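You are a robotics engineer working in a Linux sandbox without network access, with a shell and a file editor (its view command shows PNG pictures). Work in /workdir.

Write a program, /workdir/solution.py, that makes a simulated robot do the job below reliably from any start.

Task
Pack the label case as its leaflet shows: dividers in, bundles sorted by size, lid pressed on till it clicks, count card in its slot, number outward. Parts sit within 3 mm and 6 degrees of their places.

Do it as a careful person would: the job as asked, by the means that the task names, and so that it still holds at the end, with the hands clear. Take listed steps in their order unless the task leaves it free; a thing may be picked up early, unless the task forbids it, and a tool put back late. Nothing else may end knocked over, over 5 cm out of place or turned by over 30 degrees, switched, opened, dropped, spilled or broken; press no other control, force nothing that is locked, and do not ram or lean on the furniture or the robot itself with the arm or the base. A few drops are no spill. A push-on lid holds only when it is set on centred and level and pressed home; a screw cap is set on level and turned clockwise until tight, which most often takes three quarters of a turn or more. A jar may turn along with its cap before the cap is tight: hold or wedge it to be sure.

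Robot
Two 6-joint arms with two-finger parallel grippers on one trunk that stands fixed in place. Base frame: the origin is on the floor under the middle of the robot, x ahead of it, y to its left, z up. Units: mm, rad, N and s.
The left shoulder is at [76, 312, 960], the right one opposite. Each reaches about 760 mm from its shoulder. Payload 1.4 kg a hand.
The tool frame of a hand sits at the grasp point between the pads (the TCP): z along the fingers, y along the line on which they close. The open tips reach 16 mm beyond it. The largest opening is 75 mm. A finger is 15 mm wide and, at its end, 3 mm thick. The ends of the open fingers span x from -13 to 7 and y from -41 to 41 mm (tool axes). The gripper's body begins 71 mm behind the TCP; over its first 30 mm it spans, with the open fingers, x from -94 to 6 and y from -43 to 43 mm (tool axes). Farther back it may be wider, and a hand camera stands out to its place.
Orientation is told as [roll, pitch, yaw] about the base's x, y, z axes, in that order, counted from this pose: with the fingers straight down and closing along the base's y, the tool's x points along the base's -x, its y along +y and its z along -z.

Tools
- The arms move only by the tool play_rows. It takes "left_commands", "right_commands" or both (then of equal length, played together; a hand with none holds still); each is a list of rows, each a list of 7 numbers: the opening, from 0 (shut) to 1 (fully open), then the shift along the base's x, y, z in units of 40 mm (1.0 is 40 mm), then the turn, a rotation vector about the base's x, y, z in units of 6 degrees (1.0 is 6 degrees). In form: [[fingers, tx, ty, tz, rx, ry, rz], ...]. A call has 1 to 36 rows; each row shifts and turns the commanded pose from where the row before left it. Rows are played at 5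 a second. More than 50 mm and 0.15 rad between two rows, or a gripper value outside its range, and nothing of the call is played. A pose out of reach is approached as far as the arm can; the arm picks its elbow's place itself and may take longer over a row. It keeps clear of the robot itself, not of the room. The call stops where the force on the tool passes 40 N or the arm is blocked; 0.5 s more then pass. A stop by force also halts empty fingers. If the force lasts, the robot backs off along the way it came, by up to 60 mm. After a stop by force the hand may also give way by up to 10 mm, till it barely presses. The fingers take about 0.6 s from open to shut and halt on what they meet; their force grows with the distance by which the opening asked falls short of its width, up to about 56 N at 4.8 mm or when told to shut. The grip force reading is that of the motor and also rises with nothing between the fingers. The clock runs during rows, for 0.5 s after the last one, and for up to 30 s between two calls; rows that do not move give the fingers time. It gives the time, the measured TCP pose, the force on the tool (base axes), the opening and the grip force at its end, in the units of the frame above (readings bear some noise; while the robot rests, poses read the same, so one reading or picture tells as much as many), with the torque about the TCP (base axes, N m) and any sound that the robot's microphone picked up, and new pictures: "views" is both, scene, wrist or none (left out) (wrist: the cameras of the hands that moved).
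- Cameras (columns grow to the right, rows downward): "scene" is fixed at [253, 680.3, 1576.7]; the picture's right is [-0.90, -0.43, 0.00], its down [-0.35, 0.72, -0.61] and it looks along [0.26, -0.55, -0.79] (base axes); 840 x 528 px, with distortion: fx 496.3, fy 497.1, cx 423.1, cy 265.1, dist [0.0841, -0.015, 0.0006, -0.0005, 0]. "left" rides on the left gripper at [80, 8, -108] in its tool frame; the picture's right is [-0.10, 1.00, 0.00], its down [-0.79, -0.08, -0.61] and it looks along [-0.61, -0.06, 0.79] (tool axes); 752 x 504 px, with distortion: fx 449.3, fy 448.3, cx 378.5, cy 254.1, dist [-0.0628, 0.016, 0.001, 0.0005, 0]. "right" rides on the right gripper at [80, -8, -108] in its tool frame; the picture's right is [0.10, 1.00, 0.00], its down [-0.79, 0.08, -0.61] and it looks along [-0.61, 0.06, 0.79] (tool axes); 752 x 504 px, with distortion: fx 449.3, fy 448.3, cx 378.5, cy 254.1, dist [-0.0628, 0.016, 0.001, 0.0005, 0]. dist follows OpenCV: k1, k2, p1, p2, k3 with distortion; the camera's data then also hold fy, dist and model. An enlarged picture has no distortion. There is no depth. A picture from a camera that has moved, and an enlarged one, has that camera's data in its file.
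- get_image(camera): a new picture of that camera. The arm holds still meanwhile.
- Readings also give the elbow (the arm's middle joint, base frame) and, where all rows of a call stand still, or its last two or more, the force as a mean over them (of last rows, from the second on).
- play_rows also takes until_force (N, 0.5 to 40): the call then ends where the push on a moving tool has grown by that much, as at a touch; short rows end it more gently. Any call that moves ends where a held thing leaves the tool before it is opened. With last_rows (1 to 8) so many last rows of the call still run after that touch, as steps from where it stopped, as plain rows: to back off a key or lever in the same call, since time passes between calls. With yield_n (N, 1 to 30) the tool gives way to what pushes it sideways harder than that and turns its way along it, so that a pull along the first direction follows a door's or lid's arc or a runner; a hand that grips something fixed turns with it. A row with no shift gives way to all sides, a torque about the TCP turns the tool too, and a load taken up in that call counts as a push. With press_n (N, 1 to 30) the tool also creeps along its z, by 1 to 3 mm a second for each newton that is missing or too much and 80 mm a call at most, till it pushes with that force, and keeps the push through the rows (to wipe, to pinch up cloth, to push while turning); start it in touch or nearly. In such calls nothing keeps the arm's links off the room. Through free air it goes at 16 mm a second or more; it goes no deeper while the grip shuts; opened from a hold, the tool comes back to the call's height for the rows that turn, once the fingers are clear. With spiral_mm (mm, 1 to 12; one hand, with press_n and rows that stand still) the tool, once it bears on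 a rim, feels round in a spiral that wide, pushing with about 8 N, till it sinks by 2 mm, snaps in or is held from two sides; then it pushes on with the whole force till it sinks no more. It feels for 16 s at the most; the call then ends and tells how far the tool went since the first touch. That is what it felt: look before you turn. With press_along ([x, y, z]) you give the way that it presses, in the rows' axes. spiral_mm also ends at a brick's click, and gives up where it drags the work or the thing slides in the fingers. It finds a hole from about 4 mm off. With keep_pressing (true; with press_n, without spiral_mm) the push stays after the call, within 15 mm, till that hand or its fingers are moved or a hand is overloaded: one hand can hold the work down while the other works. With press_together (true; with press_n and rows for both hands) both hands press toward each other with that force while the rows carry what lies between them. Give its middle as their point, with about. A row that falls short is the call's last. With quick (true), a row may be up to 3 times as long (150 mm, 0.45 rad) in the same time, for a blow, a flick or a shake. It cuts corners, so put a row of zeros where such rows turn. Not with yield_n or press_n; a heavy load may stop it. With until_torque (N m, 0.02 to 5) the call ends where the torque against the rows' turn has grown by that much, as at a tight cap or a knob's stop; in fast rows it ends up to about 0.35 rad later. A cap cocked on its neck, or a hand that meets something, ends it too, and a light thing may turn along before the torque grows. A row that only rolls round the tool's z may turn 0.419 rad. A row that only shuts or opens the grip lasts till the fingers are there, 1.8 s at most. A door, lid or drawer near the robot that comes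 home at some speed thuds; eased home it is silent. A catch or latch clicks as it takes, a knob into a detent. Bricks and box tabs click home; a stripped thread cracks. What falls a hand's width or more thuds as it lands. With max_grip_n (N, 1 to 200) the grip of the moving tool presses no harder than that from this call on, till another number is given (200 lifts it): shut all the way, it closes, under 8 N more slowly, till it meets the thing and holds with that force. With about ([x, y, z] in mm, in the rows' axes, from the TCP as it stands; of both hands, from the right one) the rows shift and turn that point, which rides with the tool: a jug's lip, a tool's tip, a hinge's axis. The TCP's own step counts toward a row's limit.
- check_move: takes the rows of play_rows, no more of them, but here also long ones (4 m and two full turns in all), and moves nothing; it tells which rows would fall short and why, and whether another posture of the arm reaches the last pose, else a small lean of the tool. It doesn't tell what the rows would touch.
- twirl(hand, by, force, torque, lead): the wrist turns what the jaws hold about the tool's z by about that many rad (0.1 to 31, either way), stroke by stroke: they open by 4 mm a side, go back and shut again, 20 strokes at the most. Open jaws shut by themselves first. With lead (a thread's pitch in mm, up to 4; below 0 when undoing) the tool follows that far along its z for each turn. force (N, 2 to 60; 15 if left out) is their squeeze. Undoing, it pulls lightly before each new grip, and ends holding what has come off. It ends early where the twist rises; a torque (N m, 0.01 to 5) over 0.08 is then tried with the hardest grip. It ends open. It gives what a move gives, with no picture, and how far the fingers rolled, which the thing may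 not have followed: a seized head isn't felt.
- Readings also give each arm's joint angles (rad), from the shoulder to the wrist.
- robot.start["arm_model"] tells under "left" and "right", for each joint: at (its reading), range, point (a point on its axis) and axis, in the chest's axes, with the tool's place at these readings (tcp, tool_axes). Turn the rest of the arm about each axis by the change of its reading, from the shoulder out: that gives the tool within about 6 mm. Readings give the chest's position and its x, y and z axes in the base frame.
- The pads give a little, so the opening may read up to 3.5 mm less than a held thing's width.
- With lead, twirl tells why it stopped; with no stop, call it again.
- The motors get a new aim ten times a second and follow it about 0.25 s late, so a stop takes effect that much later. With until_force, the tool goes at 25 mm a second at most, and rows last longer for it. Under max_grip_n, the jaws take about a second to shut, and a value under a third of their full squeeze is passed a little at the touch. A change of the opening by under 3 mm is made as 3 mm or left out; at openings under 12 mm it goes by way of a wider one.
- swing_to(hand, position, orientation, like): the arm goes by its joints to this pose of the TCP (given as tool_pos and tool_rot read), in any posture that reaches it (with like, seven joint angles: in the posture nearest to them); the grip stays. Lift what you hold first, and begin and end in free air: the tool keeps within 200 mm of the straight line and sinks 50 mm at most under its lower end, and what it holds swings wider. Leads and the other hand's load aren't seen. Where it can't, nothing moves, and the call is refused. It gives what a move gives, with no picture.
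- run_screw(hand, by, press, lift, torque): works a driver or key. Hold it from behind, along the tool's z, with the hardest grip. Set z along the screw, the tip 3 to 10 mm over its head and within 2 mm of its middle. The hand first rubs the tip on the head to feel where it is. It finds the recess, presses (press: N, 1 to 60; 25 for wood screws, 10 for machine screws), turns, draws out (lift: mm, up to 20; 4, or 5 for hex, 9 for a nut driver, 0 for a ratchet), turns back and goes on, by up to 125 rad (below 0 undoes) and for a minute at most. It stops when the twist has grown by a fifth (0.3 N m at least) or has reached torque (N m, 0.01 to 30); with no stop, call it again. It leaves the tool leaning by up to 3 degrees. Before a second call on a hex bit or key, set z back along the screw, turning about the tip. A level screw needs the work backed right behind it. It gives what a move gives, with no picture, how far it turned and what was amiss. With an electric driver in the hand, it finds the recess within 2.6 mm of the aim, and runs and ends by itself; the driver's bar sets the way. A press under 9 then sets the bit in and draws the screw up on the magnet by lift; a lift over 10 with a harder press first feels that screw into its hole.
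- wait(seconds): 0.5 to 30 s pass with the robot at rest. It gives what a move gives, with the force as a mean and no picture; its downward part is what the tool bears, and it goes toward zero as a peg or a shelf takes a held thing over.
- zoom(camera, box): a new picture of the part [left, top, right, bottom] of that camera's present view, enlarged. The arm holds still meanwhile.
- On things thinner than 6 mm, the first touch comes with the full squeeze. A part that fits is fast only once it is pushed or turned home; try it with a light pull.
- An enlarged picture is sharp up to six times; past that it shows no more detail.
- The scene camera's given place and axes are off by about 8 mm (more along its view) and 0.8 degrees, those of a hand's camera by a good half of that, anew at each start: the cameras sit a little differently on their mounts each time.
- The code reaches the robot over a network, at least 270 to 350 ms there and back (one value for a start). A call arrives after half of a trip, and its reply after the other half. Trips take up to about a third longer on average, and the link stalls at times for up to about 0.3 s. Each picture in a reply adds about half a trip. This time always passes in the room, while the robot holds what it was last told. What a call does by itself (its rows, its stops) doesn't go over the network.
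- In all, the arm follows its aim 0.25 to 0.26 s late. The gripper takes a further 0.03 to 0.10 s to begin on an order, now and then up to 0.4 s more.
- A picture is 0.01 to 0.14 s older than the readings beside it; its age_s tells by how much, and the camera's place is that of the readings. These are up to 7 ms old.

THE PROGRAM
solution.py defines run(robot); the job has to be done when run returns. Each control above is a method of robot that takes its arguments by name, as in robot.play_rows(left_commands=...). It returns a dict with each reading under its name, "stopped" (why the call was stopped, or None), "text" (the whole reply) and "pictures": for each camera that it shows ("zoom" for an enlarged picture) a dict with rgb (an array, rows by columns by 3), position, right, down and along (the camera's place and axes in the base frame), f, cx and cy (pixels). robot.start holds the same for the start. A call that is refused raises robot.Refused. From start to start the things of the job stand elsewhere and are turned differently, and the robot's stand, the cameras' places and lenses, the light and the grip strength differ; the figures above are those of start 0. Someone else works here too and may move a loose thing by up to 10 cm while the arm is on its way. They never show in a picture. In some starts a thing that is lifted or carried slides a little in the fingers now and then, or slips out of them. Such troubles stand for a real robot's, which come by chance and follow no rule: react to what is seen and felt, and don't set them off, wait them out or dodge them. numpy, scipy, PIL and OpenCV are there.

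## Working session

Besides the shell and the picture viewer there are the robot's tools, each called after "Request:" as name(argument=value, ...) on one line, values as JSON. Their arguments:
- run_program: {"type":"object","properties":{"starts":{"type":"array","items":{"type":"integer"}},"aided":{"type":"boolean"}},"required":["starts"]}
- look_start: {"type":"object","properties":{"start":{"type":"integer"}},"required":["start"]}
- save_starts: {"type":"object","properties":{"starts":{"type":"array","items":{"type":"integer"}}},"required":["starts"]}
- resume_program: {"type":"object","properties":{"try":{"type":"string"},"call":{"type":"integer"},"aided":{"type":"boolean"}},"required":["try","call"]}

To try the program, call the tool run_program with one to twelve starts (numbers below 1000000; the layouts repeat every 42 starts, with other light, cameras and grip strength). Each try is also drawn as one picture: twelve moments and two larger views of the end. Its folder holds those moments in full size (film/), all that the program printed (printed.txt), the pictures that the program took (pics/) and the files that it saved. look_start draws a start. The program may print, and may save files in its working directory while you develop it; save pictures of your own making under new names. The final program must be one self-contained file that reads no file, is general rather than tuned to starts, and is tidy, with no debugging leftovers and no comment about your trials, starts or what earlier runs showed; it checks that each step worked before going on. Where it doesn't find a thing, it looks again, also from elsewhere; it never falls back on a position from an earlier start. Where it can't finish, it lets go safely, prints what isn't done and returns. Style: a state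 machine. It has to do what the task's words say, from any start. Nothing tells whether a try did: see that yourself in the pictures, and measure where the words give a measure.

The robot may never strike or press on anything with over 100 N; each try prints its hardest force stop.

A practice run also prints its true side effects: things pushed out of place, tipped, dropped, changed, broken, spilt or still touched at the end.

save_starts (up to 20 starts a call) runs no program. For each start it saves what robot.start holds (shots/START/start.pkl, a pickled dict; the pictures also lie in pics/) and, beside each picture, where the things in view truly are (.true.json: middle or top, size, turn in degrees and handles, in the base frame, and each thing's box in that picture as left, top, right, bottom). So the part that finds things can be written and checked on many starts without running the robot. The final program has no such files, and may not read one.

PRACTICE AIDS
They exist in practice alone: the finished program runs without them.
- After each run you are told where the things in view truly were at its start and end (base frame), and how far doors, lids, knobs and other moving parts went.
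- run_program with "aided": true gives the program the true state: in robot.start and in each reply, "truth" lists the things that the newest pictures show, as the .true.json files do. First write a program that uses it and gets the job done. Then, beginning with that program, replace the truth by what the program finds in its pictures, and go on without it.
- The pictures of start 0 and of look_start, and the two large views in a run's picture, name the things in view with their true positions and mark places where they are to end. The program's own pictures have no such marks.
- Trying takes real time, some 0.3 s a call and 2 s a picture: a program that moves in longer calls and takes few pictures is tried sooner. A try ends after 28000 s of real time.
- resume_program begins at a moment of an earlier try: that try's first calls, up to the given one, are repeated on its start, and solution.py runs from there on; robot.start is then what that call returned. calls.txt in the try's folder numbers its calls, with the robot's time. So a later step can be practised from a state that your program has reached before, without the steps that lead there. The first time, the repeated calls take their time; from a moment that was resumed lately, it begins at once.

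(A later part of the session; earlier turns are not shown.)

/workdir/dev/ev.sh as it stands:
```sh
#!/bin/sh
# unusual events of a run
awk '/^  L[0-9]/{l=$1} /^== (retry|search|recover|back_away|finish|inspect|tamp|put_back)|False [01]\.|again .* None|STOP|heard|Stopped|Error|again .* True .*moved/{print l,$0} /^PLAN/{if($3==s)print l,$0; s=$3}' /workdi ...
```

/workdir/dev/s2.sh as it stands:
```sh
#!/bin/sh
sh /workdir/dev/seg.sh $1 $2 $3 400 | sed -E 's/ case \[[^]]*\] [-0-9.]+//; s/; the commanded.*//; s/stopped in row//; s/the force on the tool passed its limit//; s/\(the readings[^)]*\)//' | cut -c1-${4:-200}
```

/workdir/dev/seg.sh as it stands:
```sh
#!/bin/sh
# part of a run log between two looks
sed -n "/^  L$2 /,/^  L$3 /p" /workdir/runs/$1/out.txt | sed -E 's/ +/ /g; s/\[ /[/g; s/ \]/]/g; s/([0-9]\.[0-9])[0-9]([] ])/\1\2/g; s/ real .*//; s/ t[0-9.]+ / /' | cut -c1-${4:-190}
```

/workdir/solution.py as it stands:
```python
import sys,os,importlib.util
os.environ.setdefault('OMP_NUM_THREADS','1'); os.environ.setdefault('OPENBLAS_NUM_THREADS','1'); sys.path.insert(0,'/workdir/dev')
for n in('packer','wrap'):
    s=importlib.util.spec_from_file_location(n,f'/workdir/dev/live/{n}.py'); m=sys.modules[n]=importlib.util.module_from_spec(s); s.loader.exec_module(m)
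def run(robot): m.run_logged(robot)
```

Request:
run_program(starts=[425,467,509,432,474,516,440,444,451,457,463,468], aided=true)

```text
start 425: the program ran to its end; ended at 821 s after 489 calls; force stops 0; side effects: none; picture: runs/037_start425/film.png
truly, at the start (base frame, mm): divider middle [700.0, 345.0, 753.0], turned 0.0 degrees; divider middle [645.0, 345.0, 753.0], turned 0.0 degrees; xxl label bundle middle [446.0, 384.0, 752.0], turned -52.0 degrees; xxxl label bundle middle [442.0, 262.0, 752.0], turned 94.0 degrees; xl label bundle middle [458.0, 205.0, 752.0], turned -85.0 degrees; xxxl label bundle middle [444.0, 142.0, 752.0], turned -177.0 degrees; xxxl label bundle middle [452.0, -5.0, 752.0], turned -83.0 degrees; xxl label bundle middle [428.0, -92.0, 752.0], turned 102.0 degrees; xl label bundle middle [480.0, -206.0, 752.0], turned -122.0 degrees; xxxl label bundle middle [510.0, -119.0, 752.0], turned 120.0 degrees; xxl label bundle middle [643.0, -141.0, 752.0], turned 92.0 degrees; count card middle [590.0, 345.0, 760.0], turned -90.0 degrees; case lid middle [550.0, 100.0, 764.0], turned -90.0 degrees; small square tray middle [520.0, -390.0, 741.0], turned -90.0 degrees; spare label bundle middle [485.0, -278.0, 742.0], turned -84.0 degrees; l label bundle middle [458.0, 65.0, 752.0], turned -94.0 degrees
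truly, at the end (base frame, mm): divider middle [670.0, 183.0, 757.0], turned -89.0 degrees; divider middle [672.0, 86.0, 757.0], turned -89.0 degrees; xxl label bundle middle [670.0, 135.0, 756.0], turned -88.0 degrees; xxxl label bundle middle [672.0, 67.0, 756.0], turned 92.0 degrees; xl label bundle middle [669.0, 203.0, 756.0], turned -89.0 degrees; xxxl label bundle middle [674.0, 10.0, 756.0], turned -88.0 degrees; xxxl label bundle middle [672.0, 39.0, 756.0], turned -88.0 degrees; xxl label bundle middle [671.0, 164.0, 756.0], turned 91.0 degrees; xl label bundle middle [668.0, 231.0, 756.0], turned -89.0 degrees; xxxl label bundle middle [674.0, -18.0, 756.0], turned 91.0 degrees; xxl label bundle middle [672.0, 107.0, 756.0], turned 91.0 degrees; count card middle [624.0, -12.0, 764.0], turned -89.0 degrees; case lid middle [672.0, 107.0, 773.0], turned -89.0 degrees; small square tray middle [520.0, -390.0, 741.0], turned -90.0 degrees; spare label bundle middle [485.0, -278.0, 742.0], turned -84.0 degrees; thread reel middle [565.0, -280.0, 757.0], turned 90.0 degrees
The case is packed. [1, 2, 1, 1, 1, 1, 2, 1, 1, 1, 1, 1, 1]

start 467: the program ran to its end; ended at 209 s after 84 calls; force stops 0; side effects: none; picture: runs/037_start467/film.png
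truly, at the start (base frame, mm): divider middle [700.0, 345.0, 753.0], turned 0.0 degrees; divider middle [645.0, 345.0, 753.0], turned 0.0 degrees; xxl label bundle middle [446.0, 384.0, 752.0], turned -52.0 degrees; xxxl label bundle middle [442.0, 262.0, 752.0], turned 94.0 degrees; xl label bundle middle [458.0, 205.0, 752.0], turned -85.0 degrees; xxxl label bundle middle [444.0, 142.0, 752.0], turned -177.0 degrees; xxxl label bundle middle [452.0, -5.0, 752.0], turned -83.0 degrees; xxl label bundle middle [428.0, -92.0, 752.0], turned 102.0 degrees; xl label bundle middle [480.0, -206.0, 752.0], turned -122.0 degrees; xxxl label bundle middle [510.0, -119.0, 752.0], turned 120.0 degrees; xxl label bundle middle [643.0, -141.0, 752.0], turned 92.0 degrees; count card middle [590.0, 345.0, 760.0], turned -90.0 degrees; case lid middle [550.0, 100.0, 764.0], turned -90.0 degrees; small square tray middle [520.0, -390.0, 741.0], turned -90.0 degrees; spare label bundle middle [485.0, -278.0, 742.0], turned -84.0 degrees; thread reel middle [565.0, -280.0, 757.0], turned 90.0 degrees
truly, at the end (base frame, mm): divider middle [700.0, 345.0, 753.0], turned 0.0 degrees; divider middle [612.0, 97.0, 757.0], turned -90.0 degrees; xxl label bundle middle [446.0, 384.0, 752.0], turned -52.0 degrees; xxxl label bundle middle [442.0, 262.0, 752.0], turned 94.0 degrees; xl label bundle middle [458.0, 205.0, 752.0], turned -85.0 degrees; xxxl label bundle middle [444.0, 142.0, 752.0], turned -177.0 degrees; xxxl label bundle middle [452.0, -5.0, 752.0], turned -83.0 degrees; xxl label bundle middle [428.0, -92.0, 752.0], turned 102.0 degrees; xl label bundle middle [480.0, -206.0, 752.0], turned -122.0 degrees; xxxl label bundle middle [510.0, -119.0, 752.0], turned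 120.0 degrees; xxl label bundle middle [643.0, -141.0, 752.0], turned 92.0 degrees; count card middle [590.0, 345.0, 760.0], turned -90.0 degrees; case lid middle [515.0, 69.0, 764.0], turned -90.0 degrees; small square tray middle [520.0, -390.0, 741.0], turned -90.0 degrees; spare label bundle middle [485.0, -278.0, 742.0], turned -84.0 degrees; thread reel middle [565.0, -280.0, 757.0], turned 90.0 degrees
Not done: divider, xl, xl, xxl, xxl, xxl, xxxl, xxxl, xxxl, xxxl, lid, card, putting the case back [1, 16, 0, 0, 0, 0, 0, 0, 0, 0, 0, 0, 0]

start 509: the program ran to its end; ended at 866 s after 506 calls; force stops 0; side effects: none; picture: runs/037_start509/film.png
truly, at the start (base frame, mm): divider middle [700.0, 345.0, 753.0], turned 0.0 degrees; divider middle [645.0, 345.0, 753.0], turned 0.0 degrees; xxl label bundle middle [446.0, 384.0, 752.0], turned -52.0 degrees; xxxl label bundle middle [442.0, 262.0, 752.0], turned 94.0 degrees; xl label bundle middle [458.0, 205.0, 752.0], turned -85.0 degrees; xxxl label bundle middle [444.0, 142.0, 752.0], turned -177.0 degrees; xxxl label bundle middle [452.0, -5.0, 752.0], turned -83.0 degrees; xxl label bundle middle [428.0, -92.0, 752.0], turned 102.0 degrees; xl label bundle middle [480.0, -206.0, 752.0], turned -122.0 degrees; xxxl label bundle middle [510.0, -119.0, 752.0], turned 120.0 degrees; xxl label bundle middle [643.0, -141.0, 752.0], turned 92.0 degrees; count card middle [590.0, 345.0, 760.0], turned -90.0 degrees; case lid middle [550.0, 100.0, 764.0], turned -90.0 degrees; small square tray middle [520.0, -390.0, 741.0], turned -90.0 degrees; spare label bundle middle [485.0, -278.0, 742.0], turned -84.0 degrees; thread reel middle [565.0, -280.0, 757.0], turned 90.0 degrees
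truly, at the end (base frame, mm): divider middle [671.0, 184.0, 757.0], turned -89.0 degrees; divider middle [673.0, 87.0, 757.0], turned -89.0 degrees; xxl label bundle middle [670.0, 164.0, 756.0], turned -89.0 degrees; xxxl label bundle middle [673.0, 67.0, 756.0], turned 91.0 degrees; xl label bundle middle [671.0, 203.0, 756.0], turned -90.0 degrees; xxxl label bundle middle [672.0, 39.0, 756.0], turned -89.0 degrees; xxxl label bundle middle [674.0, 10.0, 756.0], turned -89.0 degrees; xxl label bundle middle [671.0, 135.0, 756.0], turned 91.0 degrees; xl label bundle middle [669.0, 231.0, 756.0], turned -89.0 degrees; xxxl label bundle middle [673.0, -19.0, 756.0], turned 91.0 degrees; xxl label bundle middle [672.0, 107.0, 756.0], turned 91.0 degrees; count card middle [623.0, -10.0, 764.0], turned -89.0 degrees; case lid middle [672.0, 107.0, 773.0], turned -89.0 degrees; small square tray middle [520.0, -390.0, 741.0], turned -90.0 degrees; spare label bundle middle [485.0, -278.0, 742.0], turned -84.0 degrees; thread reel middle [565.0, -280.0, 757.0], turned 90.0 degrees
The case is packed. [1, 2, 1, 1, 1, 1, 2, 1, 1, 1, 1, 1, 1]

start 432: the program ran to its end; ended at 834 s after 455 calls; force stops 0; side effects: none; picture: runs/037_start432/film.png
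truly, at the start (base frame, mm): divider middle [700.0, 295.0, 753.0], turned 0.0 degrees; divider middle [645.0, 295.0, 753.0], turned 0.0 degrees; xxl label bundle middle [438.0, 330.0, 752.0], turned -44.0 degrees; xxxl label bundle middle [482.0, 222.0, 752.0], turned -77.0 degrees; xl label bundle middle [422.0, 157.0, 752.0], turned 127.0 degrees; xxxl label bundle middle [452.0, 85.0, 752.0], turned -95.0 degrees; xxxl label bundle middle [414.0, -54.0, 751.0], turned -68.0 degrees; xxl label bundle middle [395.0, -106.0, 744.0], turned -26.0 degrees; xl label bundle middle [434.0, -182.0, 752.0], turned -118.0 degrees; xxxl label bundle middle [536.0, -208.0, 752.0], turned 2.0 degrees; xxl label bundle middle [626.0, -183.0, 752.0], turned 146.0 degrees; count card middle [590.0, 295.0, 760.0], turned -90.0 degrees; case lid middle [558.0, 97.0, 764.0], turned 92.0 degrees; l label bundle middle [458.0, 15.0, 752.0], turned -94.0 degrees; spare label bundle middle [485.0, -328.0, 742.0], turned -84.0 degrees; green work board middle [585.0, 50.0, 740.0], turned -90.0 degrees
truly, at the end (base frame, mm): divider middle [620.0, 183.0, 757.0], turned 90.0 degrees; divider middle [622.0, 166.0, 752.0], turned -5.0 degrees; xxl label bundle middle [436.0, 330.0, 752.0], turned -44.0 degrees; xxxl label bundle middle [480.0, 222.0, 752.0], turned -77.0 degrees; xl label bundle middle [420.0, 157.0, 752.0], turned 127.0 degrees; xxxl label bundle middle [451.0, 85.0, 752.0], turned -95.0 degrees; xxxl label bundle middle [411.0, -54.0, 750.0], turned -68.0 degrees; xxl label bundle middle [395.0, -106.0, 744.0], turned -26.0 degrees; xl label bundle middle [434.0, -182.0, 752.0], turned -118.0 degrees; xxxl label bundle middle [536.0, -208.0, 752.0], turned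 2.0 degrees; xxl label bundle middle [626.0, -182.0, 752.0], turned 147.0 degrees; count card middle [588.0, 296.0, 760.0], turned -90.0 degrees; case lid middle [517.0, 24.0, 764.0], turned 90.0 degrees; small square tray middle [520.0, -440.0, 741.0], turned -90.0 degrees; spare label bundle middle [485.0, -328.0, 742.0], turned -84.0 degrees; thread reel middle [565.0, -330.0, 757.0], turned 90.0 degrees
Not done: divider, divider, xl, xl, xxl, xxl, xxl, xxxl, xxxl, xxxl, xxxl, lid, card, putting the case back [16, 0, 0, 0, 0, 0, 0, 0, 0, 0, 0, 0, 0]

start 474: the program ran to its end; ended at 1119 s after 632 calls; force stops 0; side effects: none; picture: runs/037_start474/film.png
truly, at the start (base frame, mm): divider middle [700.0, 295.0, 753.0], turned 0.0 degrees; divider middle [645.0, 295.0, 753.0], turned 0.0 degrees; xxl label bundle middle [438.0, 330.0, 752.0], turned -44.0 degrees; xxxl label bundle middle [482.0, 222.0, 752.0], turned -77.0 degrees; xl label bundle middle [422.0, 157.0, 752.0], turned 127.0 degrees; xxxl label bundle middle [452.0, 85.0, 752.0], turned -95.0 degrees; xxxl label bundle middle [414.0, -54.0, 751.0], turned -68.0 degrees; xxl label bundle middle [395.0, -106.0, 744.0], turned -26.0 degrees; xl label bundle middle [434.0, -182.0, 752.0], turned -118.0 degrees; xxxl label bundle middle [536.0, -208.0, 752.0], turned 2.0 degrees; xxl label bundle middle [626.0, -183.0, 752.0], turned 146.0 degrees; count card middle [590.0, 295.0, 760.0], turned -90.0 degrees; case lid middle [558.0, 97.0, 764.0], turned 92.0 degrees; l label bundle middle [458.0, 15.0, 752.0], turned -94.0 degrees; spare label bundle middle [485.0, -328.0, 742.0], turned -84.0 degrees; green work board middle [585.0, 50.0, 740.0], turned -90.0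 degrees
truly, at the end (base frame, mm): divider middle [671.0, 125.0, 757.0], turned 90.0 degrees; divider middle [670.0, 29.0, 757.0], turned -90.0 degrees; xxl label bundle middle [670.0, 106.0, 756.0], turned -91.0 degrees; xxxl label bundle middle [670.0, -18.0, 756.0], turned -90.0 degrees; xl label bundle middle [671.0, 145.0, 756.0], turned 89.0 degrees; xxxl label bundle middle [669.0, 10.0, 756.0], turned -90.0 degrees; xxxl label bundle middle [669.0, -76.0, 756.0], turned -90.0 degrees; xxl label bundle middle [670.0, 49.0, 756.0], turned -90.0 degrees; xl label bundle middle [671.0, 174.0, 756.0], turned -91.0 degrees; xxxl label bundle middle [668.0, -47.0, 756.0], turned 89.0 degrees; xxl label bundle middle [670.0, 78.0, 756.0], turned 90.0 degrees; count card middle [619.0, -68.0, 764.0], turned -90.0 degrees; case lid middle [670.0, 49.0, 773.0], turned 90.0 degrees; small square tray middle [520.0, -440.0, 741.0], turned -90.0 degrees; spare label bundle middle [485.0, -328.0, 742.0], turned -84.0 degrees; thread reel middle [565.0, -330.0, 757.0], turned 90.0 degrees
The case is packed. [1, 3, 1, 1, 1, 2, 3, 1, 1, 2, 1, 1, 1]

start 516: the program ran to its end; ended at 1036 s after 573 calls; force stops 0; side effects: none; picture: runs/037_start516/film.png
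truly, at the start (base frame, mm): divider middle [700.0, 295.0, 753.0], turned 0.0 degrees; divider middle [645.0, 295.0, 753.0], turned 0.0 degrees; xxl label bundle middle [438.0, 330.0, 752.0], turned -44.0 degrees; xxxl label bundle middle [482.0, 222.0, 752.0], turned -77.0 degrees; xl label bundle middle [422.0, 157.0, 752.0], turned 127.0 degrees; xxxl label bundle middle [452.0, 85.0, 752.0], turned -95.0 degrees; xxxl label bundle middle [414.0, -54.0, 751.0], turned -68.0 degrees; xxl label bundle middle [395.0, -106.0, 744.0], turned -26.0 degrees; xl label bundle middle [434.0, -182.0, 752.0], turned -118.0 degrees; xxxl label bundle middle [536.0, -208.0, 752.0], turned 2.0 degrees; xxl label bundle middle [626.0, -183.0, 752.0], turned 146.0 degrees; count card middle [590.0, 295.0, 760.0], turned -90.0 degrees; case lid middle [558.0, 97.0, 764.0], turned 92.0 degrees; spare label bundle middle [485.0, -328.0, 742.0], turned -84.0 degrees; small square tray middle [520.0, -440.0, 741.0], turned -90.0 degrees; thread reel middle [565.0, -330.0, 757.0], turned 90.0 degrees
truly, at the end (base frame, mm): divider middle [668.0, 128.0, 757.0], turned -90.0 degrees; divider middle [668.0, 31.0, 757.0], turned -90.0 degrees; xxl label bundle middle [669.0, 108.0, 756.0], turned -90.0 degrees; xxxl label bundle middle [667.0, 12.0, 756.0], turned -89.0 degrees; xl label bundle middle [668.0, 147.0, 756.0], turned 90.0 degrees; xxxl label bundle middle [668.0, -16.0, 756.0], turned -90.0 degrees; xxxl label bundle middle [668.0, -73.0, 756.0], turned -90.0 degrees; xxl label bundle middle [669.0, 51.0, 756.0], turned -90.0 degrees; xl label bundle middle [667.0, 175.0, 756.0], turned -90.0 degrees; xxxl label bundle middle [668.0, -45.0, 756.0], turned 90.0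 degrees; xxl label bundle middle [669.0, 80.0, 756.0], turned 90.0 degrees; count card middle [618.0, -65.0, 764.0], turned -90.0 degrees; case lid middle [668.0, 51.0, 773.0], turned 90.0 degrees; small square tray middle [520.0, -440.0, 741.0], turned -90.0 degrees; spare label bundle middle [485.0, -328.0, 742.0], turned -84.0 degrees; thread reel middle [565.0, -330.0, 757.0], turned 90.0 degrees
The case is packed. [1, 2, 1, 1, 1, 2, 3, 1, 1, 1, 4, 1, 1]

start 440: the program ran to its end; ended at 700 s after 398 calls; force stops 0; side effects: none; picture: runs/037_start440/film.png
truly, at the start (base frame, mm): divider middle [600.0, 345.0, 753.0], turned 0.0 degrees; divider middle [545.0, 345.0, 753.0], turned 0.0 degrees; xxl label bundle middle [427.0, 355.0, 752.0], turned -106.0 degrees; xxxl label bundle middle [379.0, 298.0, 752.0], turned 106.0 degrees; xl label bundle middle [370.0, 209.0, 752.0], turned 29.0 degrees; xxxl label bundle middle [324.0, 144.0, 752.0], turned 109.0 degrees; xxxl label bundle middle [350.0, -20.0, 752.0], turned -96.0 degrees; xxl label bundle middle [353.0, -101.0, 752.0], turned -79.0 degrees; xl label bundle middle [389.0, -202.0, 752.0], turned 136.0 degrees; xxxl label bundle middle [454.0, -124.0, 752.0], turned 45.0 degrees; xxl label bundle middle [523.0, -164.0, 752.0], turned 18.0 degrees; count card middle [490.0, 345.0, 760.0], turned -90.0 degrees; case lid middle [450.0, 100.0, 764.0], turned -90.0 degrees; l label bundle middle [358.0, 65.0, 752.0], turned -94.0 degrees; spare label bundle middle [385.0, -278.0, 742.0], turned -84.0 degrees; green work board middle [485.0, 100.0, 740.0], turned -90.0 degrees
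truly, at the end (base frame, mm): divider middle [577.0, 177.0, 757.0], turned -90.0 degrees; divider middle [577.0, 80.0, 757.0], turned -90.0 degrees; xxl label bundle middle [578.0, 128.0, 756.0], turned -90.0 degrees; xxxl label bundle middle [577.0, 4.0, 756.0], turned 90.0 degrees; xl label bundle middle [578.0, 196.0, 756.0], turned 90.0 degrees; xxxl label bundle middle [577.0, -24.0, 756.0], turned 90.0 degrees; xxxl label bundle middle [577.0, 61.0, 756.0], turned -90.0 degrees; xxl label bundle middle [577.0, 157.0, 756.0], turned -91.0 degrees; xl label bundle middle [578.0, 225.0, 756.0], turned -90.0 degrees; xxxl label bundle middle [577.0, 32.0, 756.0], turned 90.0 degrees; xxl label bundle middle [578.0, 100.0, 756.0], turned 90.0 degrees; count card middle [526.0, -17.0, 764.0], turned -90.0 degrees; case lid middle [578.0, 100.0, 773.0], turned -90.0 degrees; small square tray middle [420.0, -390.0, 741.0], turned -90.0 degrees; spare label bundle middle [385.0, -278.0, 742.0], turned -84.0 degrees; thread reel middle [465.0, -280.0, 757.0], turned 90.0 degrees
The case is packed. [1, 1, 2, 2, 1, 1, 1, 1, 1, 1, 1, 1, 1]

start 444: the program ran to its end; ended at 808 s after 452 calls; force stops 0; side effects: none; picture: runs/037_start444/film.png
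truly, at the start (base frame, mm): divider middle [500.0, 245.0, 753.0], turned 0.0 degrees; divider middle [445.0, 245.0, 753.0], turned 0.0 degrees; xxl label bundle middle [250.0, 278.0, 752.0], turned 94.0 degrees; xxxl label bundle middle [222.0, 127.0, 752.0], turned 24.0 degrees; xl label bundle middle [288.0, 97.0, 752.0], turned 168.0 degrees; xxxl label bundle middle [213.0, 24.0, 750.0], turned 94.0 degrees; xxxl label bundle middle [252.0, -105.0, 752.0], turned -83.0 degrees; xxl label bundle middle [291.0, -195.0, 752.0], turned 6.0 degrees; xl label bundle middle [201.0, -260.0, 746.0], turned -11.0 degrees; xxxl label bundle middle [385.0, -251.0, 752.0], turned -65.0 degrees; xxl label bundle middle [462.0, -281.0, 752.0], turned -64.0 degrees; count card middle [390.0, 245.0, 760.0], turned -90.0 degrees; case lid middle [350.0, 0.0, 764.0], turned -90.0 degrees; l label bundle middle [258.0, -35.0, 752.0], turned -94.0 degrees; green work board middle [385.0, 0.0, 740.0], turned -90.0 degrees; label case middle [463.0, 0.0, 748.0], turned -90.0 degrees
truly, at the end (base frame, mm): divider middle [477.0, 77.0, 757.0], turned -90.0 degrees; divider middle [477.0, -20.0, 757.0], turned 90.0 degrees; xxl label bundle middle [476.0, 1.0, 756.0], turned 90.0 degrees; xxxl label bundle middle [477.0, -97.0, 756.0], turned -90.0 degrees; xl label bundle middle [478.0, 97.0, 756.0], turned -90.0 degrees; xxxl label bundle middle [477.0, -125.0, 756.0], turned 90.0 degrees; xxxl label bundle middle [476.0, -68.0, 756.0], turned -90.0 degrees; xxl label bundle middle [478.0, 57.0, 756.0], turned 90.0 degrees; xl label bundle middle [478.0, 125.0, 756.0], turned 90.0 degrees; xxxl label bundle middle [478.0, -40.0, 756.0], turned -90.0 degrees; xxl label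 bundle middle [476.0, 29.0, 756.0], turned -90.0 degrees; count card middle [427.0, -115.0, 764.0], turned -90.0 degrees; case lid middle [477.0, 0.0, 773.0], turned -90.0 degrees; small square tray middle [320.0, -490.0, 741.0], turned -90.0 degrees; thread reel middle [365.0, -380.0, 757.0], turned 90.0 degrees; spare label bundle middle [285.0, -378.0, 742.0], turned -84.0 degrees
The case is packed. [1, 1, 1, 2, 1, 2, 2, 1, 1, 2, 2, 1, 1]

start 451: the program ran to its end; ended at 744 s after 419 calls; force stops 0; side effects: none; picture: runs/037_start451/film.png
truly, at the start (base frame, mm): divider middle [600.0, 295.0, 753.0], turned 0.0 degrees; divider middle [545.0, 295.0, 753.0], turned 0.0 degrees; xxl label bundle middle [421.0, 366.0, 752.0], turned -115.0 degrees; xxxl label bundle middle [420.0, 274.0, 752.0], turned -31.0 degrees; xl label bundle middle [323.0, 142.0, 752.0], turned 158.0 degrees; xxxl label bundle middle [307.0, 82.0, 748.0], turned -83.0 degrees; xxxl label bundle middle [352.0, -55.0, 752.0], turned -83.0 degrees; xxl label bundle middle [370.0, -125.0, 752.0], turned 116.0 degrees; xl label bundle middle [323.0, -211.0, 752.0], turned 142.0 degrees; xxxl label bundle middle [464.0, -145.0, 752.0], turned 156.0 degrees; xxl label bundle middle [525.0, -167.0, 752.0], turned -2.0 degrees; count card middle [490.0, 295.0, 760.0], turned -90.0 degrees; case lid middle [450.0, 50.0, 764.0], turned -90.0 degrees; l label bundle middle [358.0, 15.0, 752.0], turned -94.0 degrees; green work board middle [485.0, 50.0, 740.0], turned -90.0 degrees; spare label bundle middle [385.0, -328.0, 742.0], turned -84.0 degrees
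truly, at the end (base frame, mm): divider middle [577.0, 128.0, 757.0], turned -91.0 degrees; divider middle [575.0, 31.0, 757.0], turned -90.0 degrees; xxl label bundle middle [576.0, 109.0, 756.0], turned -91.0 degrees; xxxl label bundle middle [575.0, 12.0, 756.0], turned -90.0 degrees; xl label bundle middle [577.0, 148.0, 756.0], turned 89.0 degrees; xxxl label bundle middle [575.0, -72.0, 756.0], turned -90.0 degrees; xxxl label bundle middle [574.0, -44.0, 756.0], turned -90.0 degrees; xxl label bundle middle [575.0, 80.0, 756.0], turned 90.0 degrees; xl label bundle middle [577.0, 177.0, 756.0], turned -90.0 degrees; xxxl label bundle middle [576.0, -16.0, 756.0], turned 90.0 degrees; xxl label bundle middle [575.0, 52.0, 756.0], turned -90.0 degrees; count card middle [525.0, -65.0, 764.0], turned -90.0 degrees; case lid middle [576.0, 52.0, 773.0], turned -90.0 degrees; small square tray middle [420.0, -440.0, 741.0], turned -90.0 degrees; spare label bundle middle [385.0, -328.0, 742.0], turned -84.0 degrees; thread reel middle [465.0, -330.0, 757.0], turned 90.0 degrees
The case is packed. [1, 1, 1, 1, 1, 1, 1, 1, 2, 1, 2, 1, 1]

start 457: the program ran to its end; ended at 881 s after 493 calls; force stops 0; side effects: none; picture: runs/037_start457/film.png
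truly, at the start (base frame, mm): divider middle [650.0, 245.0, 753.0], turned 0.0 degrees; divider middle [595.0, 245.0, 753.0], turned 0.0 degrees; xxl label bundle middle [484.0, 263.0, 752.0], turned 152.0 degrees; xxxl label bundle middle [359.0, 161.0, 749.0], turned 43.0 degrees; xl label bundle middle [386.0, 87.0, 752.0], turned -116.0 degrees; xxxl label bundle middle [402.0, 35.0, 752.0], turned -95.0 degrees; xxxl label bundle middle [377.0, -111.0, 752.0], turned -174.0 degrees; xxl label bundle middle [435.0, -194.0, 752.0], turned -63.0 degrees; xl label bundle middle [404.0, -293.0, 752.0], turned -102.0 degrees; xxxl label bundle middle [511.0, -256.0, 752.0], turned 109.0 degrees; xxl label bundle middle [634.0, -299.0, 752.0], turned 83.0 degrees; count card middle [540.0, 245.0, 760.0], turned -90.0 degrees; case lid middle [500.0, 0.0, 764.0], turned -90.0 degrees; l label bundle middle [408.0, -35.0, 752.0], turned -94.0 degrees; green work board middle [535.0, 0.0, 740.0], turned -90.0 degrees; square mast middle [647.0, 660.0, 840.0], turned -90.0 degrees
truly, at the end (base frame, mm): divider middle [625.0, 77.0, 757.0], turned 90.0 degrees; divider middle [624.0, -20.0, 757.0], turned -90.0 degrees; xxl label bundle middle [625.0, 57.0, 756.0], turned 90.0 degrees; xxxl label bundle middle [625.0, -40.0, 756.0], turned -91.0 degrees; xl label bundle middle [626.0, 96.0, 756.0], turned -90.0 degrees; xxxl label bundle middle [623.0, -68.0, 756.0], turned -90.0 degrees; xxxl label bundle middle [624.0, -96.0, 756.0], turned 90.0 degrees; xxl label bundle middle [624.0, 0.0, 756.0], turned -90.0 degrees; xl label bundle middle [625.0, 125.0, 756.0], turned -90.0 degrees; xxxl label bundle middle [623.0, -125.0, 756.0], turned 90.0 degrees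; xxl label bundle middle [626.0, 29.0, 756.0], turned 90.0 degrees; count card middle [573.0, -115.0, 764.0], turned -90.0 degrees; case lid middle [624.0, 0.0, 773.0], turned -90.0 degrees; small square tray middle [470.0, -490.0, 741.0], turned -90.0 degrees; spare label bundle middle [435.0, -378.0, 742.0], turned -84.0 degrees; thread reel middle [515.0, -380.0, 757.0], turned 90.0 degrees
The case is packed. [1, 1, 2, 5, 1, 1, 1, 1, 1, 1, 1, 1, 1]

start 463: the program ran to its end; ended at 653 s after 384 calls; force stops 0; side effects: none; picture: runs/037_start463/film.png
truly, at the start (base frame, mm): divider middle [550.0, 295.0, 753.0], turned 0.0 degrees; divider middle [495.0, 295.0, 753.0], turned 0.0 degrees; xxl label bundle middle [342.0, 333.0, 752.0], turned 125.0 degrees; xxxl label bundle middle [351.0, 268.0, 752.0], turned -110.0 degrees; xl label bundle middle [308.0, 155.0, 752.0], turned -85.0 degrees; xxxl label bundle middle [272.0, 104.0, 752.0], turned -95.0 degrees; xxxl label bundle middle [316.0, -70.0, 752.0], turned -129.0 degrees; xxl label bundle middle [308.0, -125.0, 752.0], turned -99.0 degrees; xl label bundle middle [353.0, -269.0, 752.0], turned -135.0 degrees; xxxl label bundle middle [398.0, -144.0, 752.0], turned 76.0 degrees; xxl label bundle middle [476.0, -234.0, 752.0], turned -32.0 degrees; count card middle [440.0, 295.0, 760.0], turned -90.0 degrees; case lid middle [400.0, 50.0, 764.0], turned -90.0 degrees; l label bundle middle [308.0, 15.0, 752.0], turned -94.0 degrees; green work board middle [435.0, 50.0, 740.0], turned -90.0 degrees; spare label bundle middle [335.0, -328.0, 742.0], turned -84.0 degrees
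truly, at the end (base frame, mm): divider middle [527.0, 127.0, 757.0], turned -90.0 degrees; divider middle [527.0, 30.0, 757.0], turned -90.0 degrees; xxl label bundle middle [527.0, 107.0, 756.0], turned 90.0 degrees; xxxl label bundle middle [527.0, 10.0, 756.0], turned -90.0 degrees; xl label bundle middle [528.0, 145.0, 756.0], turned -90.0 degrees; xxxl label bundle middle [527.0, -76.0, 756.0], turned 90.0 degrees; xxxl label bundle middle [526.0, -47.0, 756.0], turned 90.0 degrees; xxl label bundle middle [527.0, 78.0, 756.0], turned -90.0 degrees; xl label bundle middle [526.0, 174.0, 756.0], turned -90.0 degrees; xxxl label bundle middle [526.0, -18.0, 756.0], turned 90.0 degrees; xxl label bundle middle [527.0, 50.0, 756.0], turned -90.0 degrees; count card middle [477.0, -67.0, 764.0], turned -90.0 degrees; case lid middle [527.0, 50.0, 773.0], turned -90.0 degrees; small square tray middle [370.0, -440.0, 741.0], turned -90.0 degrees; spare label bundle middle [335.0, -328.0, 742.0], turned -84.0 degrees; thread reel middle [415.0, -330.0, 757.0], turned 90.0 degrees
The case is packed. [1, 1, 1, 1, 1, 1, 1, 1, 1, 1, 1, 1, 1]

start 468: the program ran to its end; ended at 755 s after 452 calls; force stops 0; side effects: none; picture: runs/037_start468/film.png
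truly, at the start (base frame, mm): divider middle [600.0, 295.0, 753.0], turned 0.0 degrees; divider middle [545.0, 295.0, 753.0], turned 0.0 degrees; xxl label bundle middle [434.0, 363.0, 752.0], turned -148.0 degrees; xxxl label bundle middle [352.0, 225.0, 752.0], turned -83.0 degrees; xl label bundle middle [304.0, 169.0, 748.0], turned 30.0 degrees; xxxl label bundle middle [375.0, 90.0, 752.0], turned -129.0 degrees; xxxl label bundle middle [332.0, -47.0, 752.0], turned 57.0 degrees; xxl label bundle middle [419.0, -139.0, 752.0], turned -95.0 degrees; xl label bundle middle [321.0, -194.0, 752.0], turned 145.0 degrees; xxxl label bundle middle [487.0, -192.0, 752.0], turned 174.0 degrees; xxl label bundle middle [556.0, -206.0, 752.0], turned -144.0 degrees; count card middle [490.0, 295.0, 760.0], turned -90.0 degrees; case lid middle [450.0, 50.0, 764.0], turned -90.0 degrees; l label bundle middle [358.0, 15.0, 752.0], turned -94.0 degrees; green work board middle [485.0, 50.0, 740.0], turned -90.0 degrees; label case middle [563.0, 50.0, 748.0], turned -90.0 degrees
truly, at the end (base frame, mm): divider middle [575.0, 128.0, 757.0], turned -91.0 degrees; divider middle [574.0, 31.0, 757.0], turned -91.0 degrees; xxl label bundle middle [574.0, 79.0, 756.0], turned 89.0 degrees; xxxl label bundle middle [573.0, 12.0, 756.0], turned -91.0 degrees; xl label bundle middle [576.0, 147.0, 756.0], turned 89.0 degrees; xxxl label bundle middle [572.0, -45.0, 756.0], turned 90.0 degrees; xxxl label bundle middle [572.0, -16.0, 756.0], turned 89.0 degrees; xxl label bundle middle [574.0, 108.0, 756.0], turned -91.0 degrees; xl label bundle middle [575.0, 177.0, 756.0], turned -91.0 degrees; xxxl label bundle middle [572.0, -74.0, 756.0], turned 89.0 degrees;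 xxl label bundle middle [574.0, 50.0, 756.0], turned -90.0 degrees; count card middle [523.0, -65.0, 764.0], turned -91.0 degrees; case lid middle [574.0, 51.0, 773.0], turned -91.0 degrees; small square tray middle [420.0, -440.0, 741.0], turned -90.0 degrees; spare label bundle middle [385.0, -328.0, 742.0], turned -84.0 degrees; thread reel middle [465.0, -330.0, 757.0], turned 90.0 degrees
The case is packed. [1, 1, 2, 1, 1, 2, 1, 1, 1, 1, 1, 1, 1]
```

```bash
cd /workdir/dev; cp good_033.py ../solution.py; grep -h '^PLAN step [01] ' ../runs/037_start{425,467,509,432,474,516}/out.txt | sed -E 's/ +/ /g; s/\.([] ])/\1/g' | cut -c1-140; sh ev.sh 037_start432 140 | head -24
```

```text
PLAN step 0 lid at [-128 1 12] left w 56.0 gap 7.0 slide cost -31.80 grip [ 0 -21 0] skew 0 target [-163 -30 12] [0 0 0]
PLAN step 0 case at [-0 -0 0] left w 3.25 gap 7.0 slide cost 2.79 grip [ 0 -39 0] skew 0 target [-54 20 0] [0 0 0]
PLAN step 0 divider at [-33 245 13] left w 2.4 gap 7.0 pack cost 10.93 grip [ 0 -36 0] skew 20 target [ 0 -20 17] [ 0 0 -0]
PLAN step 1 divider at [ 22 245 13] left w 46.2 gap 7.0 relay cost 21.23 grip [ 0 -45 -90] skew 0 target [-33 245 13] [ 0 0 90]
PLAN step 1 divider at [-33 245 13] left w 2.4 gap 7.0 pack cost 10.16 grip [ 0 -30 0] skew 20 target [-0 77 17] [0 0 0]
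PLAN step 0 lid at [-127 1 12] left w 56.0 gap 7.0 slide cost -31.80 grip [ 0 -21 0] skew 0 target [-163 -30 12] [0 0 0]
PLAN step 0 case at [-1 -0 0] left w 3.25 gap 7.0 slide cost 3.08 grip [ 0 -39 0] skew 0 target [-69 20 0] [ 0 0 -0]
PLAN step 0 divider at [-33 245 13] left w 2.4 gap 7.0 pack cost 10.49 grip [ 0 -33 0] skew 20 target [ 0 -20 17] [ 0 0 -0]
PLAN step 1 divider at [ 22 245 13] left w 46.2 gap 7.0 relay cost 20.90 grip [ 0 -45 -90] skew 0 target [-33 245 13] [ 0 0 90]
PLAN step 0 lid at [-127 1 12] left w 56.0 gap 7.0 slide cost -31.80 grip [ 0 -21 0] skew 0 target [-163 -30 12] [-0 0 0]
PLAN step 0 case at [-1 -0 0] left w 3.25 gap 7.0 slide cost 3.26 grip [ 0 -39 0] skew 0 target [-69 40 0] [0 0 0]
PLAN step 0 divider at [-33 245 13] left w 2.4 gap 7.0 pack cost 10.46 grip [ 0 -33 0] skew 20 target [ 0 -20 17] [0 0 0]
PLAN step 1 divider at [ 22 245 13] left w 46.2 gap 7.0 relay cost 20.95 grip [ 0 -45 -90] skew 0 target [-33 245 13] [ 0 0 90]
PLAN step 1 divider at [-33 245 13] left w 2.4 gap 7.0 pack cost 9.85 grip [ 0 -27 0] skew 20 target [ 0 77 17] [0 0 0]
PLAN step 0 lid at [-119 47 12] left w 56.0 gap 7.0 slide cost -31.71 grip [ 0 -24 0] skew 0 target [-163 -30 12] [0 0 0]
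PLAN step 0 case at [-0 0 0] left w 3.25 gap 7.0 slide cost 7.67 grip [ 0 -42 0] skew 0 target [-63 50 0] [ 0 0 -0]
PLAN step 0 case at [-57 47 0] left w 3.25 gap 7.0 slide cost 6.64 grip [ 0 -27 0] skew 0 target [-63 60 0] [0 0 0]
PLAN step 0 divider at [-33 245 13] left w 2.4 gap 7.0 pack cost 12.37 grip [ 0 -33 0] skew 20 target [ -0 -20 17] [ 0 0 -0]
PLAN step 0 divider at [-60 135 23] left w 2.4 gap 7.0 pack cost 6.35 grip [ 0 -33 0] skew 0 target [ 0 -19 17] [-4 0 0]
PLAN step 0 divider at [ 22 245 13] left w 46.2 gap 7.0 relay cost 26.07 grip [ 0 -45 -90] skew 0 target [-33 245 13] [ 0 0 90]
PLAN step 0 divider at [-33 245 13] left w 2.4 gap 7.0 relay cost 18.05 grip [ 0 -27 180] skew 20 target [-57 133 17] [ 0 0 -179]
PLAN step 0 divider at [-56 135 17] left w 2.4 gap 7.0 pack cost 4.35 grip [ 0 -51 180] skew 0 target [ 0 -20 17] [ 0 0 180]
PLAN step 0 lid at [-119 47 12] left w 56.0 gap 7.0 slide cost -31.71 grip [ 0 -24 0] skew 0 target [-163 -30 12] [0 0 0]
PLAN step 0 case at [-0 0 0] left w 3.25 gap 7.0 slide cost 5.84 grip [ 0 -42 0] skew 0 target [-60 50 0] [0 0 0]
PLAN step 0 divider at [-33 245 13] left w 2.4 gap 7.0 pack cost 13.33 grip [ 0 -33 0] skew 20 target [ -0 -19 17] [-4 0 0]
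PLAN step 1 divider at [ 22 245 13] left w 46.2 gap 7.0 relay cost 22.61 grip [ 0 -45 -90] skew 0 target [-33 245 13] [ 0 0 90]
PLAN step 1 divider at [-33 245 13] left w 2.4 gap 7.0 pack cost 11.72 grip [ 0 -27 180] skew 20 target [ 0 77 17] [ 0 0 180]
PLAN step 1 divider at [-57 122 24] left w 2.4 gap 7.0 pack cost 3.52 grip [ 0 -48 0] skew 0 target [ 0 77 17] [ 0 0 -0]
PLAN step 0 lid at [-119 47 12] left w 56.0 gap 7.0 slide cost -31.71 grip [ 0 -24 0] skew 0 target [-163 -30 12] [ 0 0 -0]
PLAN step 0 case at [-1 2 0] left w 3.25 gap 7.0 slide cost 3.40 grip [ 0 -42 0] skew 0 target [-63 50 0] [ 0 0 -0]
PLAN step 0 divider at [-33 245 13] left w 2.4 gap 7.0 pack cost 12.53 grip [ 0 -36 0] skew 20 target [ 0 -20 17] [ 0 0 -0]
PLAN step 1 divider at [ 22 245 13] left w 46.2 gap 7.0 relay cost 22.31 grip [ 0 -45 -90] skew 0 target [-33 245 13] [ 0 0 90]
PLAN step 1 divider at [-33 245 13] left w 2.4 gap 7.0 pack cost 11.22 grip [ 0 -30 0] skew 20 target [ 0 77 17] [ 0 0 -0]
L1 again cloth False 0.00/35 at [-10 -119 18] [93 -2 91] moved [0 0 0] [0 0 0] 
L7 == search #18 
L7 PLAN step 0 lid at [-119 47 12] left w 56 gap 7 slide cost -31 grip [0 -24 0] skew 0
L9 PLAN step 0 case at [-0 0 0] left w 3 gap 7 slide cost 7 grip [0 -42 0] skew 0
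L11 PLAN step 0 case at [-57 47 0] left w 3 gap 7 slide cost 6 grip [0 -27 0] skew 0
L13 PLAN step 0 divider at [-33 245 13] left w 2 gap 7 pack cost 12 grip [0 -33 0] skew 20
L20 == retry #80 
L23 == retry #91 
L27 == retry #104 
L32 == retry #119 
L36 == retry #132 
L41 == retry #147 
L45 == retry #160 
L49 == retry #173 
L49 == put_back #174 
L55 == retry #190 
L62 == retry #209 
L66 == retry #222 
L70 == retry #235 
L77 == retry #254 
L84 == retry #273 
L89 == retry #288 
L92 == retry #299 
L92 #300 t495 l n23 g0 d [2 -0 -55] w 1 53  {'until_force': 12} STOP  6 (left hand): the force on the tool changed by as much as was asked; 
```

```bash
cd /workdir/dev; sh s2.sh 037_start432 14 24 185 | cut -c1-185; echo ------; grep -n 'PLAN step 1' ../runs/037_start467/out.txt | cut -d: -f1 | while read n; do sed -n "$n,\$p" ../runs/037_start467/out.txt | head -24 | sed -E 's/ +/ /g' | cut -c1-170; done
```

```text
 L14 #56 tool [-48.3 239.9 63.3] lag 1.4 b0.80/541 c0.88/58
 again divider True 0.90/63 at [-32.6 245. 13.] [0. 0. 90.] moved [0. 0. 0.] [0. 0. 0.] ERR [0. 0. 0.]
== grasp #56
 #57 l n2 g16 d [2.7 0.6 -5.9] w 16.0 0.0 F [1.7, -0.5, 0.4] 
 #58 l n4 g16 d [7.6 -0.1 -20.9] w 16.0 0.0 F [7.5, -0.3, -0.6] {'until_force': 15} 
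 #59 l n1 g16 d [0.7 -0.4 0.5] w 16.0 0.7 F [6.4, -1.1, -0.5] {'until_force': 15} 
 #60 l n1 g16 d [-0.2 -0.2 0.2] w 16.0 0.2 F [-3.6, 0.5, -0.2] {'until_force': 15} 
 #61 l n2 g0 d [0. 0. 0.] w 2.7 11.5 F [-4.0, 0.5, -0.7] {'max_grip_n': 9} 
 #62 l n5 g0 d [-6.5 0.2 15.2] w 2.7 11.0 F [0.5, 0.0, -4.4] 
 #63 l n5 g0 d [-0.1 -0.0 19.9] w 2.3 8.3 F [4.5, -1.7, -0.5] 
 #64 l n2 g0 d [0. 0. 0.] w 1.6 53.3 F [5.3, -0.8, 0.2] {'max_grip_n': 45} 
== carry #64
 #65 l n15 g0 d [-27.8 -202.7 -0.6] w 1.6 53.4 F [-5.1, 2.0, 0.7] 
 L15 #66 tool [-66.6 39.7 71.3] lag 1.1 b0.93/98 c0.98/529 h0.30/66 h0.37/76 off [-0.2 3.8 32.4] [-0.2 -0.2 0.0] slide [1.3 0.1 1.0] -0.0 ERR [0.2 -2.1 4.5]
== insert #66
 #67 l n4 g0 d [-0.5 -2. -14.3] w 1.6 53.0 F [-7.0, 4.6, 0.4] 
 L16 #68 tool [-64.8 39.2 57.7] lag 1.4 b0.92/90 c0.97/607 h0.23/65 h0.29/65 off [1.6 3.5 18.9] [-0.1 -0.3 -0.3] slide [1.2 0.4 1.0] -0.0 ERR [0. -1.2 5.]
 #69 l n1 g0 d [-1.0 -2.0 -0.5] w 1.6 53.0 F [-2.4, 0.8, 0.2] 
 L17 #70 tool [-65.9 36.6 57.6] lag 1.6 b0.92/92 c0.98/624 h0.21/67 h0.31/70 off [0.4 0.7 18.7] [-0.2 -0.2 0.0] slide [1.3 0.3 1.1] -0.0 ERR [-0.2 -1. 4.7]
 #71 l n1 g0 d [-0.2 -0.2 -0.1] w 1.6 52.6 F [-2.0, 1.4, 0.7] 
 L18 #72 tool [-65.9 36.6 57.6] lag 1.3 b0.92/92 c0.98/626 h0.22/67 h0.29/68 off [0.3 0.6 18.6] [-0.3 -0.3 0.0] slide [1.4 0.3 1.1] -0.0 ERR [-0.2 -1. 4.7]
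 #73 l n1 g0 d [-0.2 -0.1 -0.3] w 1.6 53.1 F [-1.1, 0.5, 1.0] 
 L19 #74 tool [-66.7 35.9 56.9] lag 0.6 b0.92/92 c0.98/635 h0.27/67 h0.32/68 off [-0.4 0.1 18.0] [0.1 -0.1 -0.0] slide [1.3 0.4 1.0] -0.0 ERR [-0. -1.5 5.]
 #75 l n1 g0 d [0.1 -0.2 -3.0] w 1.6 52.9 F [-7.5, 3.6, 0.6] 
 #76 l n1 g0 d [0.0 -0. -3.0] w 1.6 53.0 F [1.4, -0.8, 0.7] 
 #77 l n1 g0 d [0.0 -0. -3.0] w 1.6 53.7 F [-2.8, 0.6, 2.1] 
 #78 l n1 g0 d [0.0 -0. -3.0] w 1.6 52.7 F [0.0, 0.1, 6.1] 
 #79 l n15 g0 d [-0. -0. 0.] w 1.6 53.3 F [-3.7, 0.9, 4.8] 
 L20 #80 tool [-65.6 34.7 49.8] lag 4.4 b0.98/81 c0.97/661 h0.24/68 h0.31/67 off [0.2 -1.4 10.6] [0.1 -0.5 -0.2] slide [1.7 0.3 1.2] -0.0 ERR [0. -0.8 4.6]
== retry #80
 #81 l n4 g0 d [1.3 0.6 19.3] w 1.6 52.8 F [-2.9, 1.3, -0.4] 
== carry #81
 #82 l n4 g0 d [-0.0 1.3 7.3] w 1.6 53.1 F [-0.2, -0.7, 0.3] 
 L21 #83 tool [-67.7 36.8 69.2] lag -0.4 b0.92/93 c0.97/580 h0.26/68 h0.29/70 off [-1.9 0.6 30.4] [0.1 0.1 -0.1] slide [1.2 0.3 1.0] 0.0 ERR [0. -0.7 4.5]
== insert #83
 #84 l n4 g0 d [-0.9 -0.2 -14.0] w 1.6 53.2 F [-5.5, 3.0, 0.2] 
 L22 #85 tool [-67.5 36.6 56.9] lag 0.3 b0.92/92 c0.98/642 h0.24/67 h0.34/68 off [-1.5 0.8 17.9] [0.2 -0.2 0.0] slide [1.4 0.4 1.1] -0.0 ERR [0.3 -0.8 4.9]
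 #86 l n1 g0 d [-0.9 -1.0 -3.0] w 1.6 52.8 F [-7.3, 2.9, 0.5] 
 #87 l n1 g0 d [0.0 -0. -3.0] w 1.6 52.9 F [-1.2, 0.6, 0.5] 
 #88 l n1 g0 d [0.0 -0. -3.0] w 1.6 52.7 F [-7.2, 3.9, 3.8] 
 #89 l n1 g0 d [0.0 -0. -3.0] w 1.6 53.0 F [0.8, -1.9, 7.4] 
 #90 l n15 g0 d [-0. -0. 0.] w 1.6 52.9 F [-3.9, 1.5, 3.3] 
 L23 #91 tool [-65.8 35.0 49.8] lag 4.5 b0.95/83 c0.97/667 h0.26/68 h0.32/65 off [-0.2 -1.1 10.6] [-0.3 -0.6 0.0] slide [1.7 0.3 1.2] -0.1 ERR [-0.1 -0.6 4.6]
== retry #91
 #92 l n4 g0 d [2.0 -0.2 19.4] w 1.6 52.9 F [2.3, -1.5, 0.9] 
== carry #92
 #93 l n4 g0 d [0.3 1.1 6.9] w 1.6 52.8 F [1.3, -2.0, 0.0] 
 L24 #94 tool [-66.4 35.4 69.1] lag -0.5 b0.95/94 c0.97/551 h0.23/65 h0.34/70 off [-0.9 -0.9 30.4] [-0.0 -0.0 -0.0] slide [1.2 0.3 1.0] -0.0 ERR [0.4 -1.1 4.4]
------
PLAN step 1 divider at [ 22. 245. 13.] left w 46.2 gap 7.0 relay cost 20.90 grip [ 0. -45. -90.] skew 0 target [-33. 245. 13.] [ 0. 0. 90.]
== approach #67 real 466 cpu 53
 #68 t164.9 l n11 g60 d [110.21 193.05 -30.27] w 60.1 0.0 F [-0.2, 0.1, 0.7] 
 L17 #69 tool [ 11.5 247.02 66.02] lag 1.6 case [-65.22 16.53] 0.60 b0.88/171 c0.00/0
 again divider True 0.98/46 at [ 20.37 244.96 12.14] [18. 1. 88.] moved [-2.03 -0.04 -0.86] [-0.7 17.5 -1.7] ERR [-2. -0. -0.9]
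== choose #69 real 473 cpu 53
== search #69 real 477 cpu 55
== choose #69 real 477 cpu 55
== survey #69 real 477 cpu 55
 #70 t169.8 l n8 g75 d [-109.23 1.73 73.67] w 74.9 0.1 F [-4.7, 0.0, -1.5] 
 L18 #71 tool [-92.9 246.98 133.51] lag -0.7 case [-65.07 16.59] 0.81 b0.76/271 c0.91/190
== choose #71 real 489 cpu 56
== make_way #71 real 489 cpu 56
== choose #71 real 489 cpu 56
== make_way #71 real 489 cpu 56
== choose #71 real 489 cpu 56
== make_way #71 real 489 cpu 56
== choose #71 real 489 cpu 56
== fetch_case #71 real 489 cpu 56
== choose #71 real 489 cpu 56
== fetch_case #71 real 489 cpu 56
== choose #71 real 490 cpu 56
== fetch_case #71 real 490 cpu 56
== choose #71 real 490 cpu 57
```

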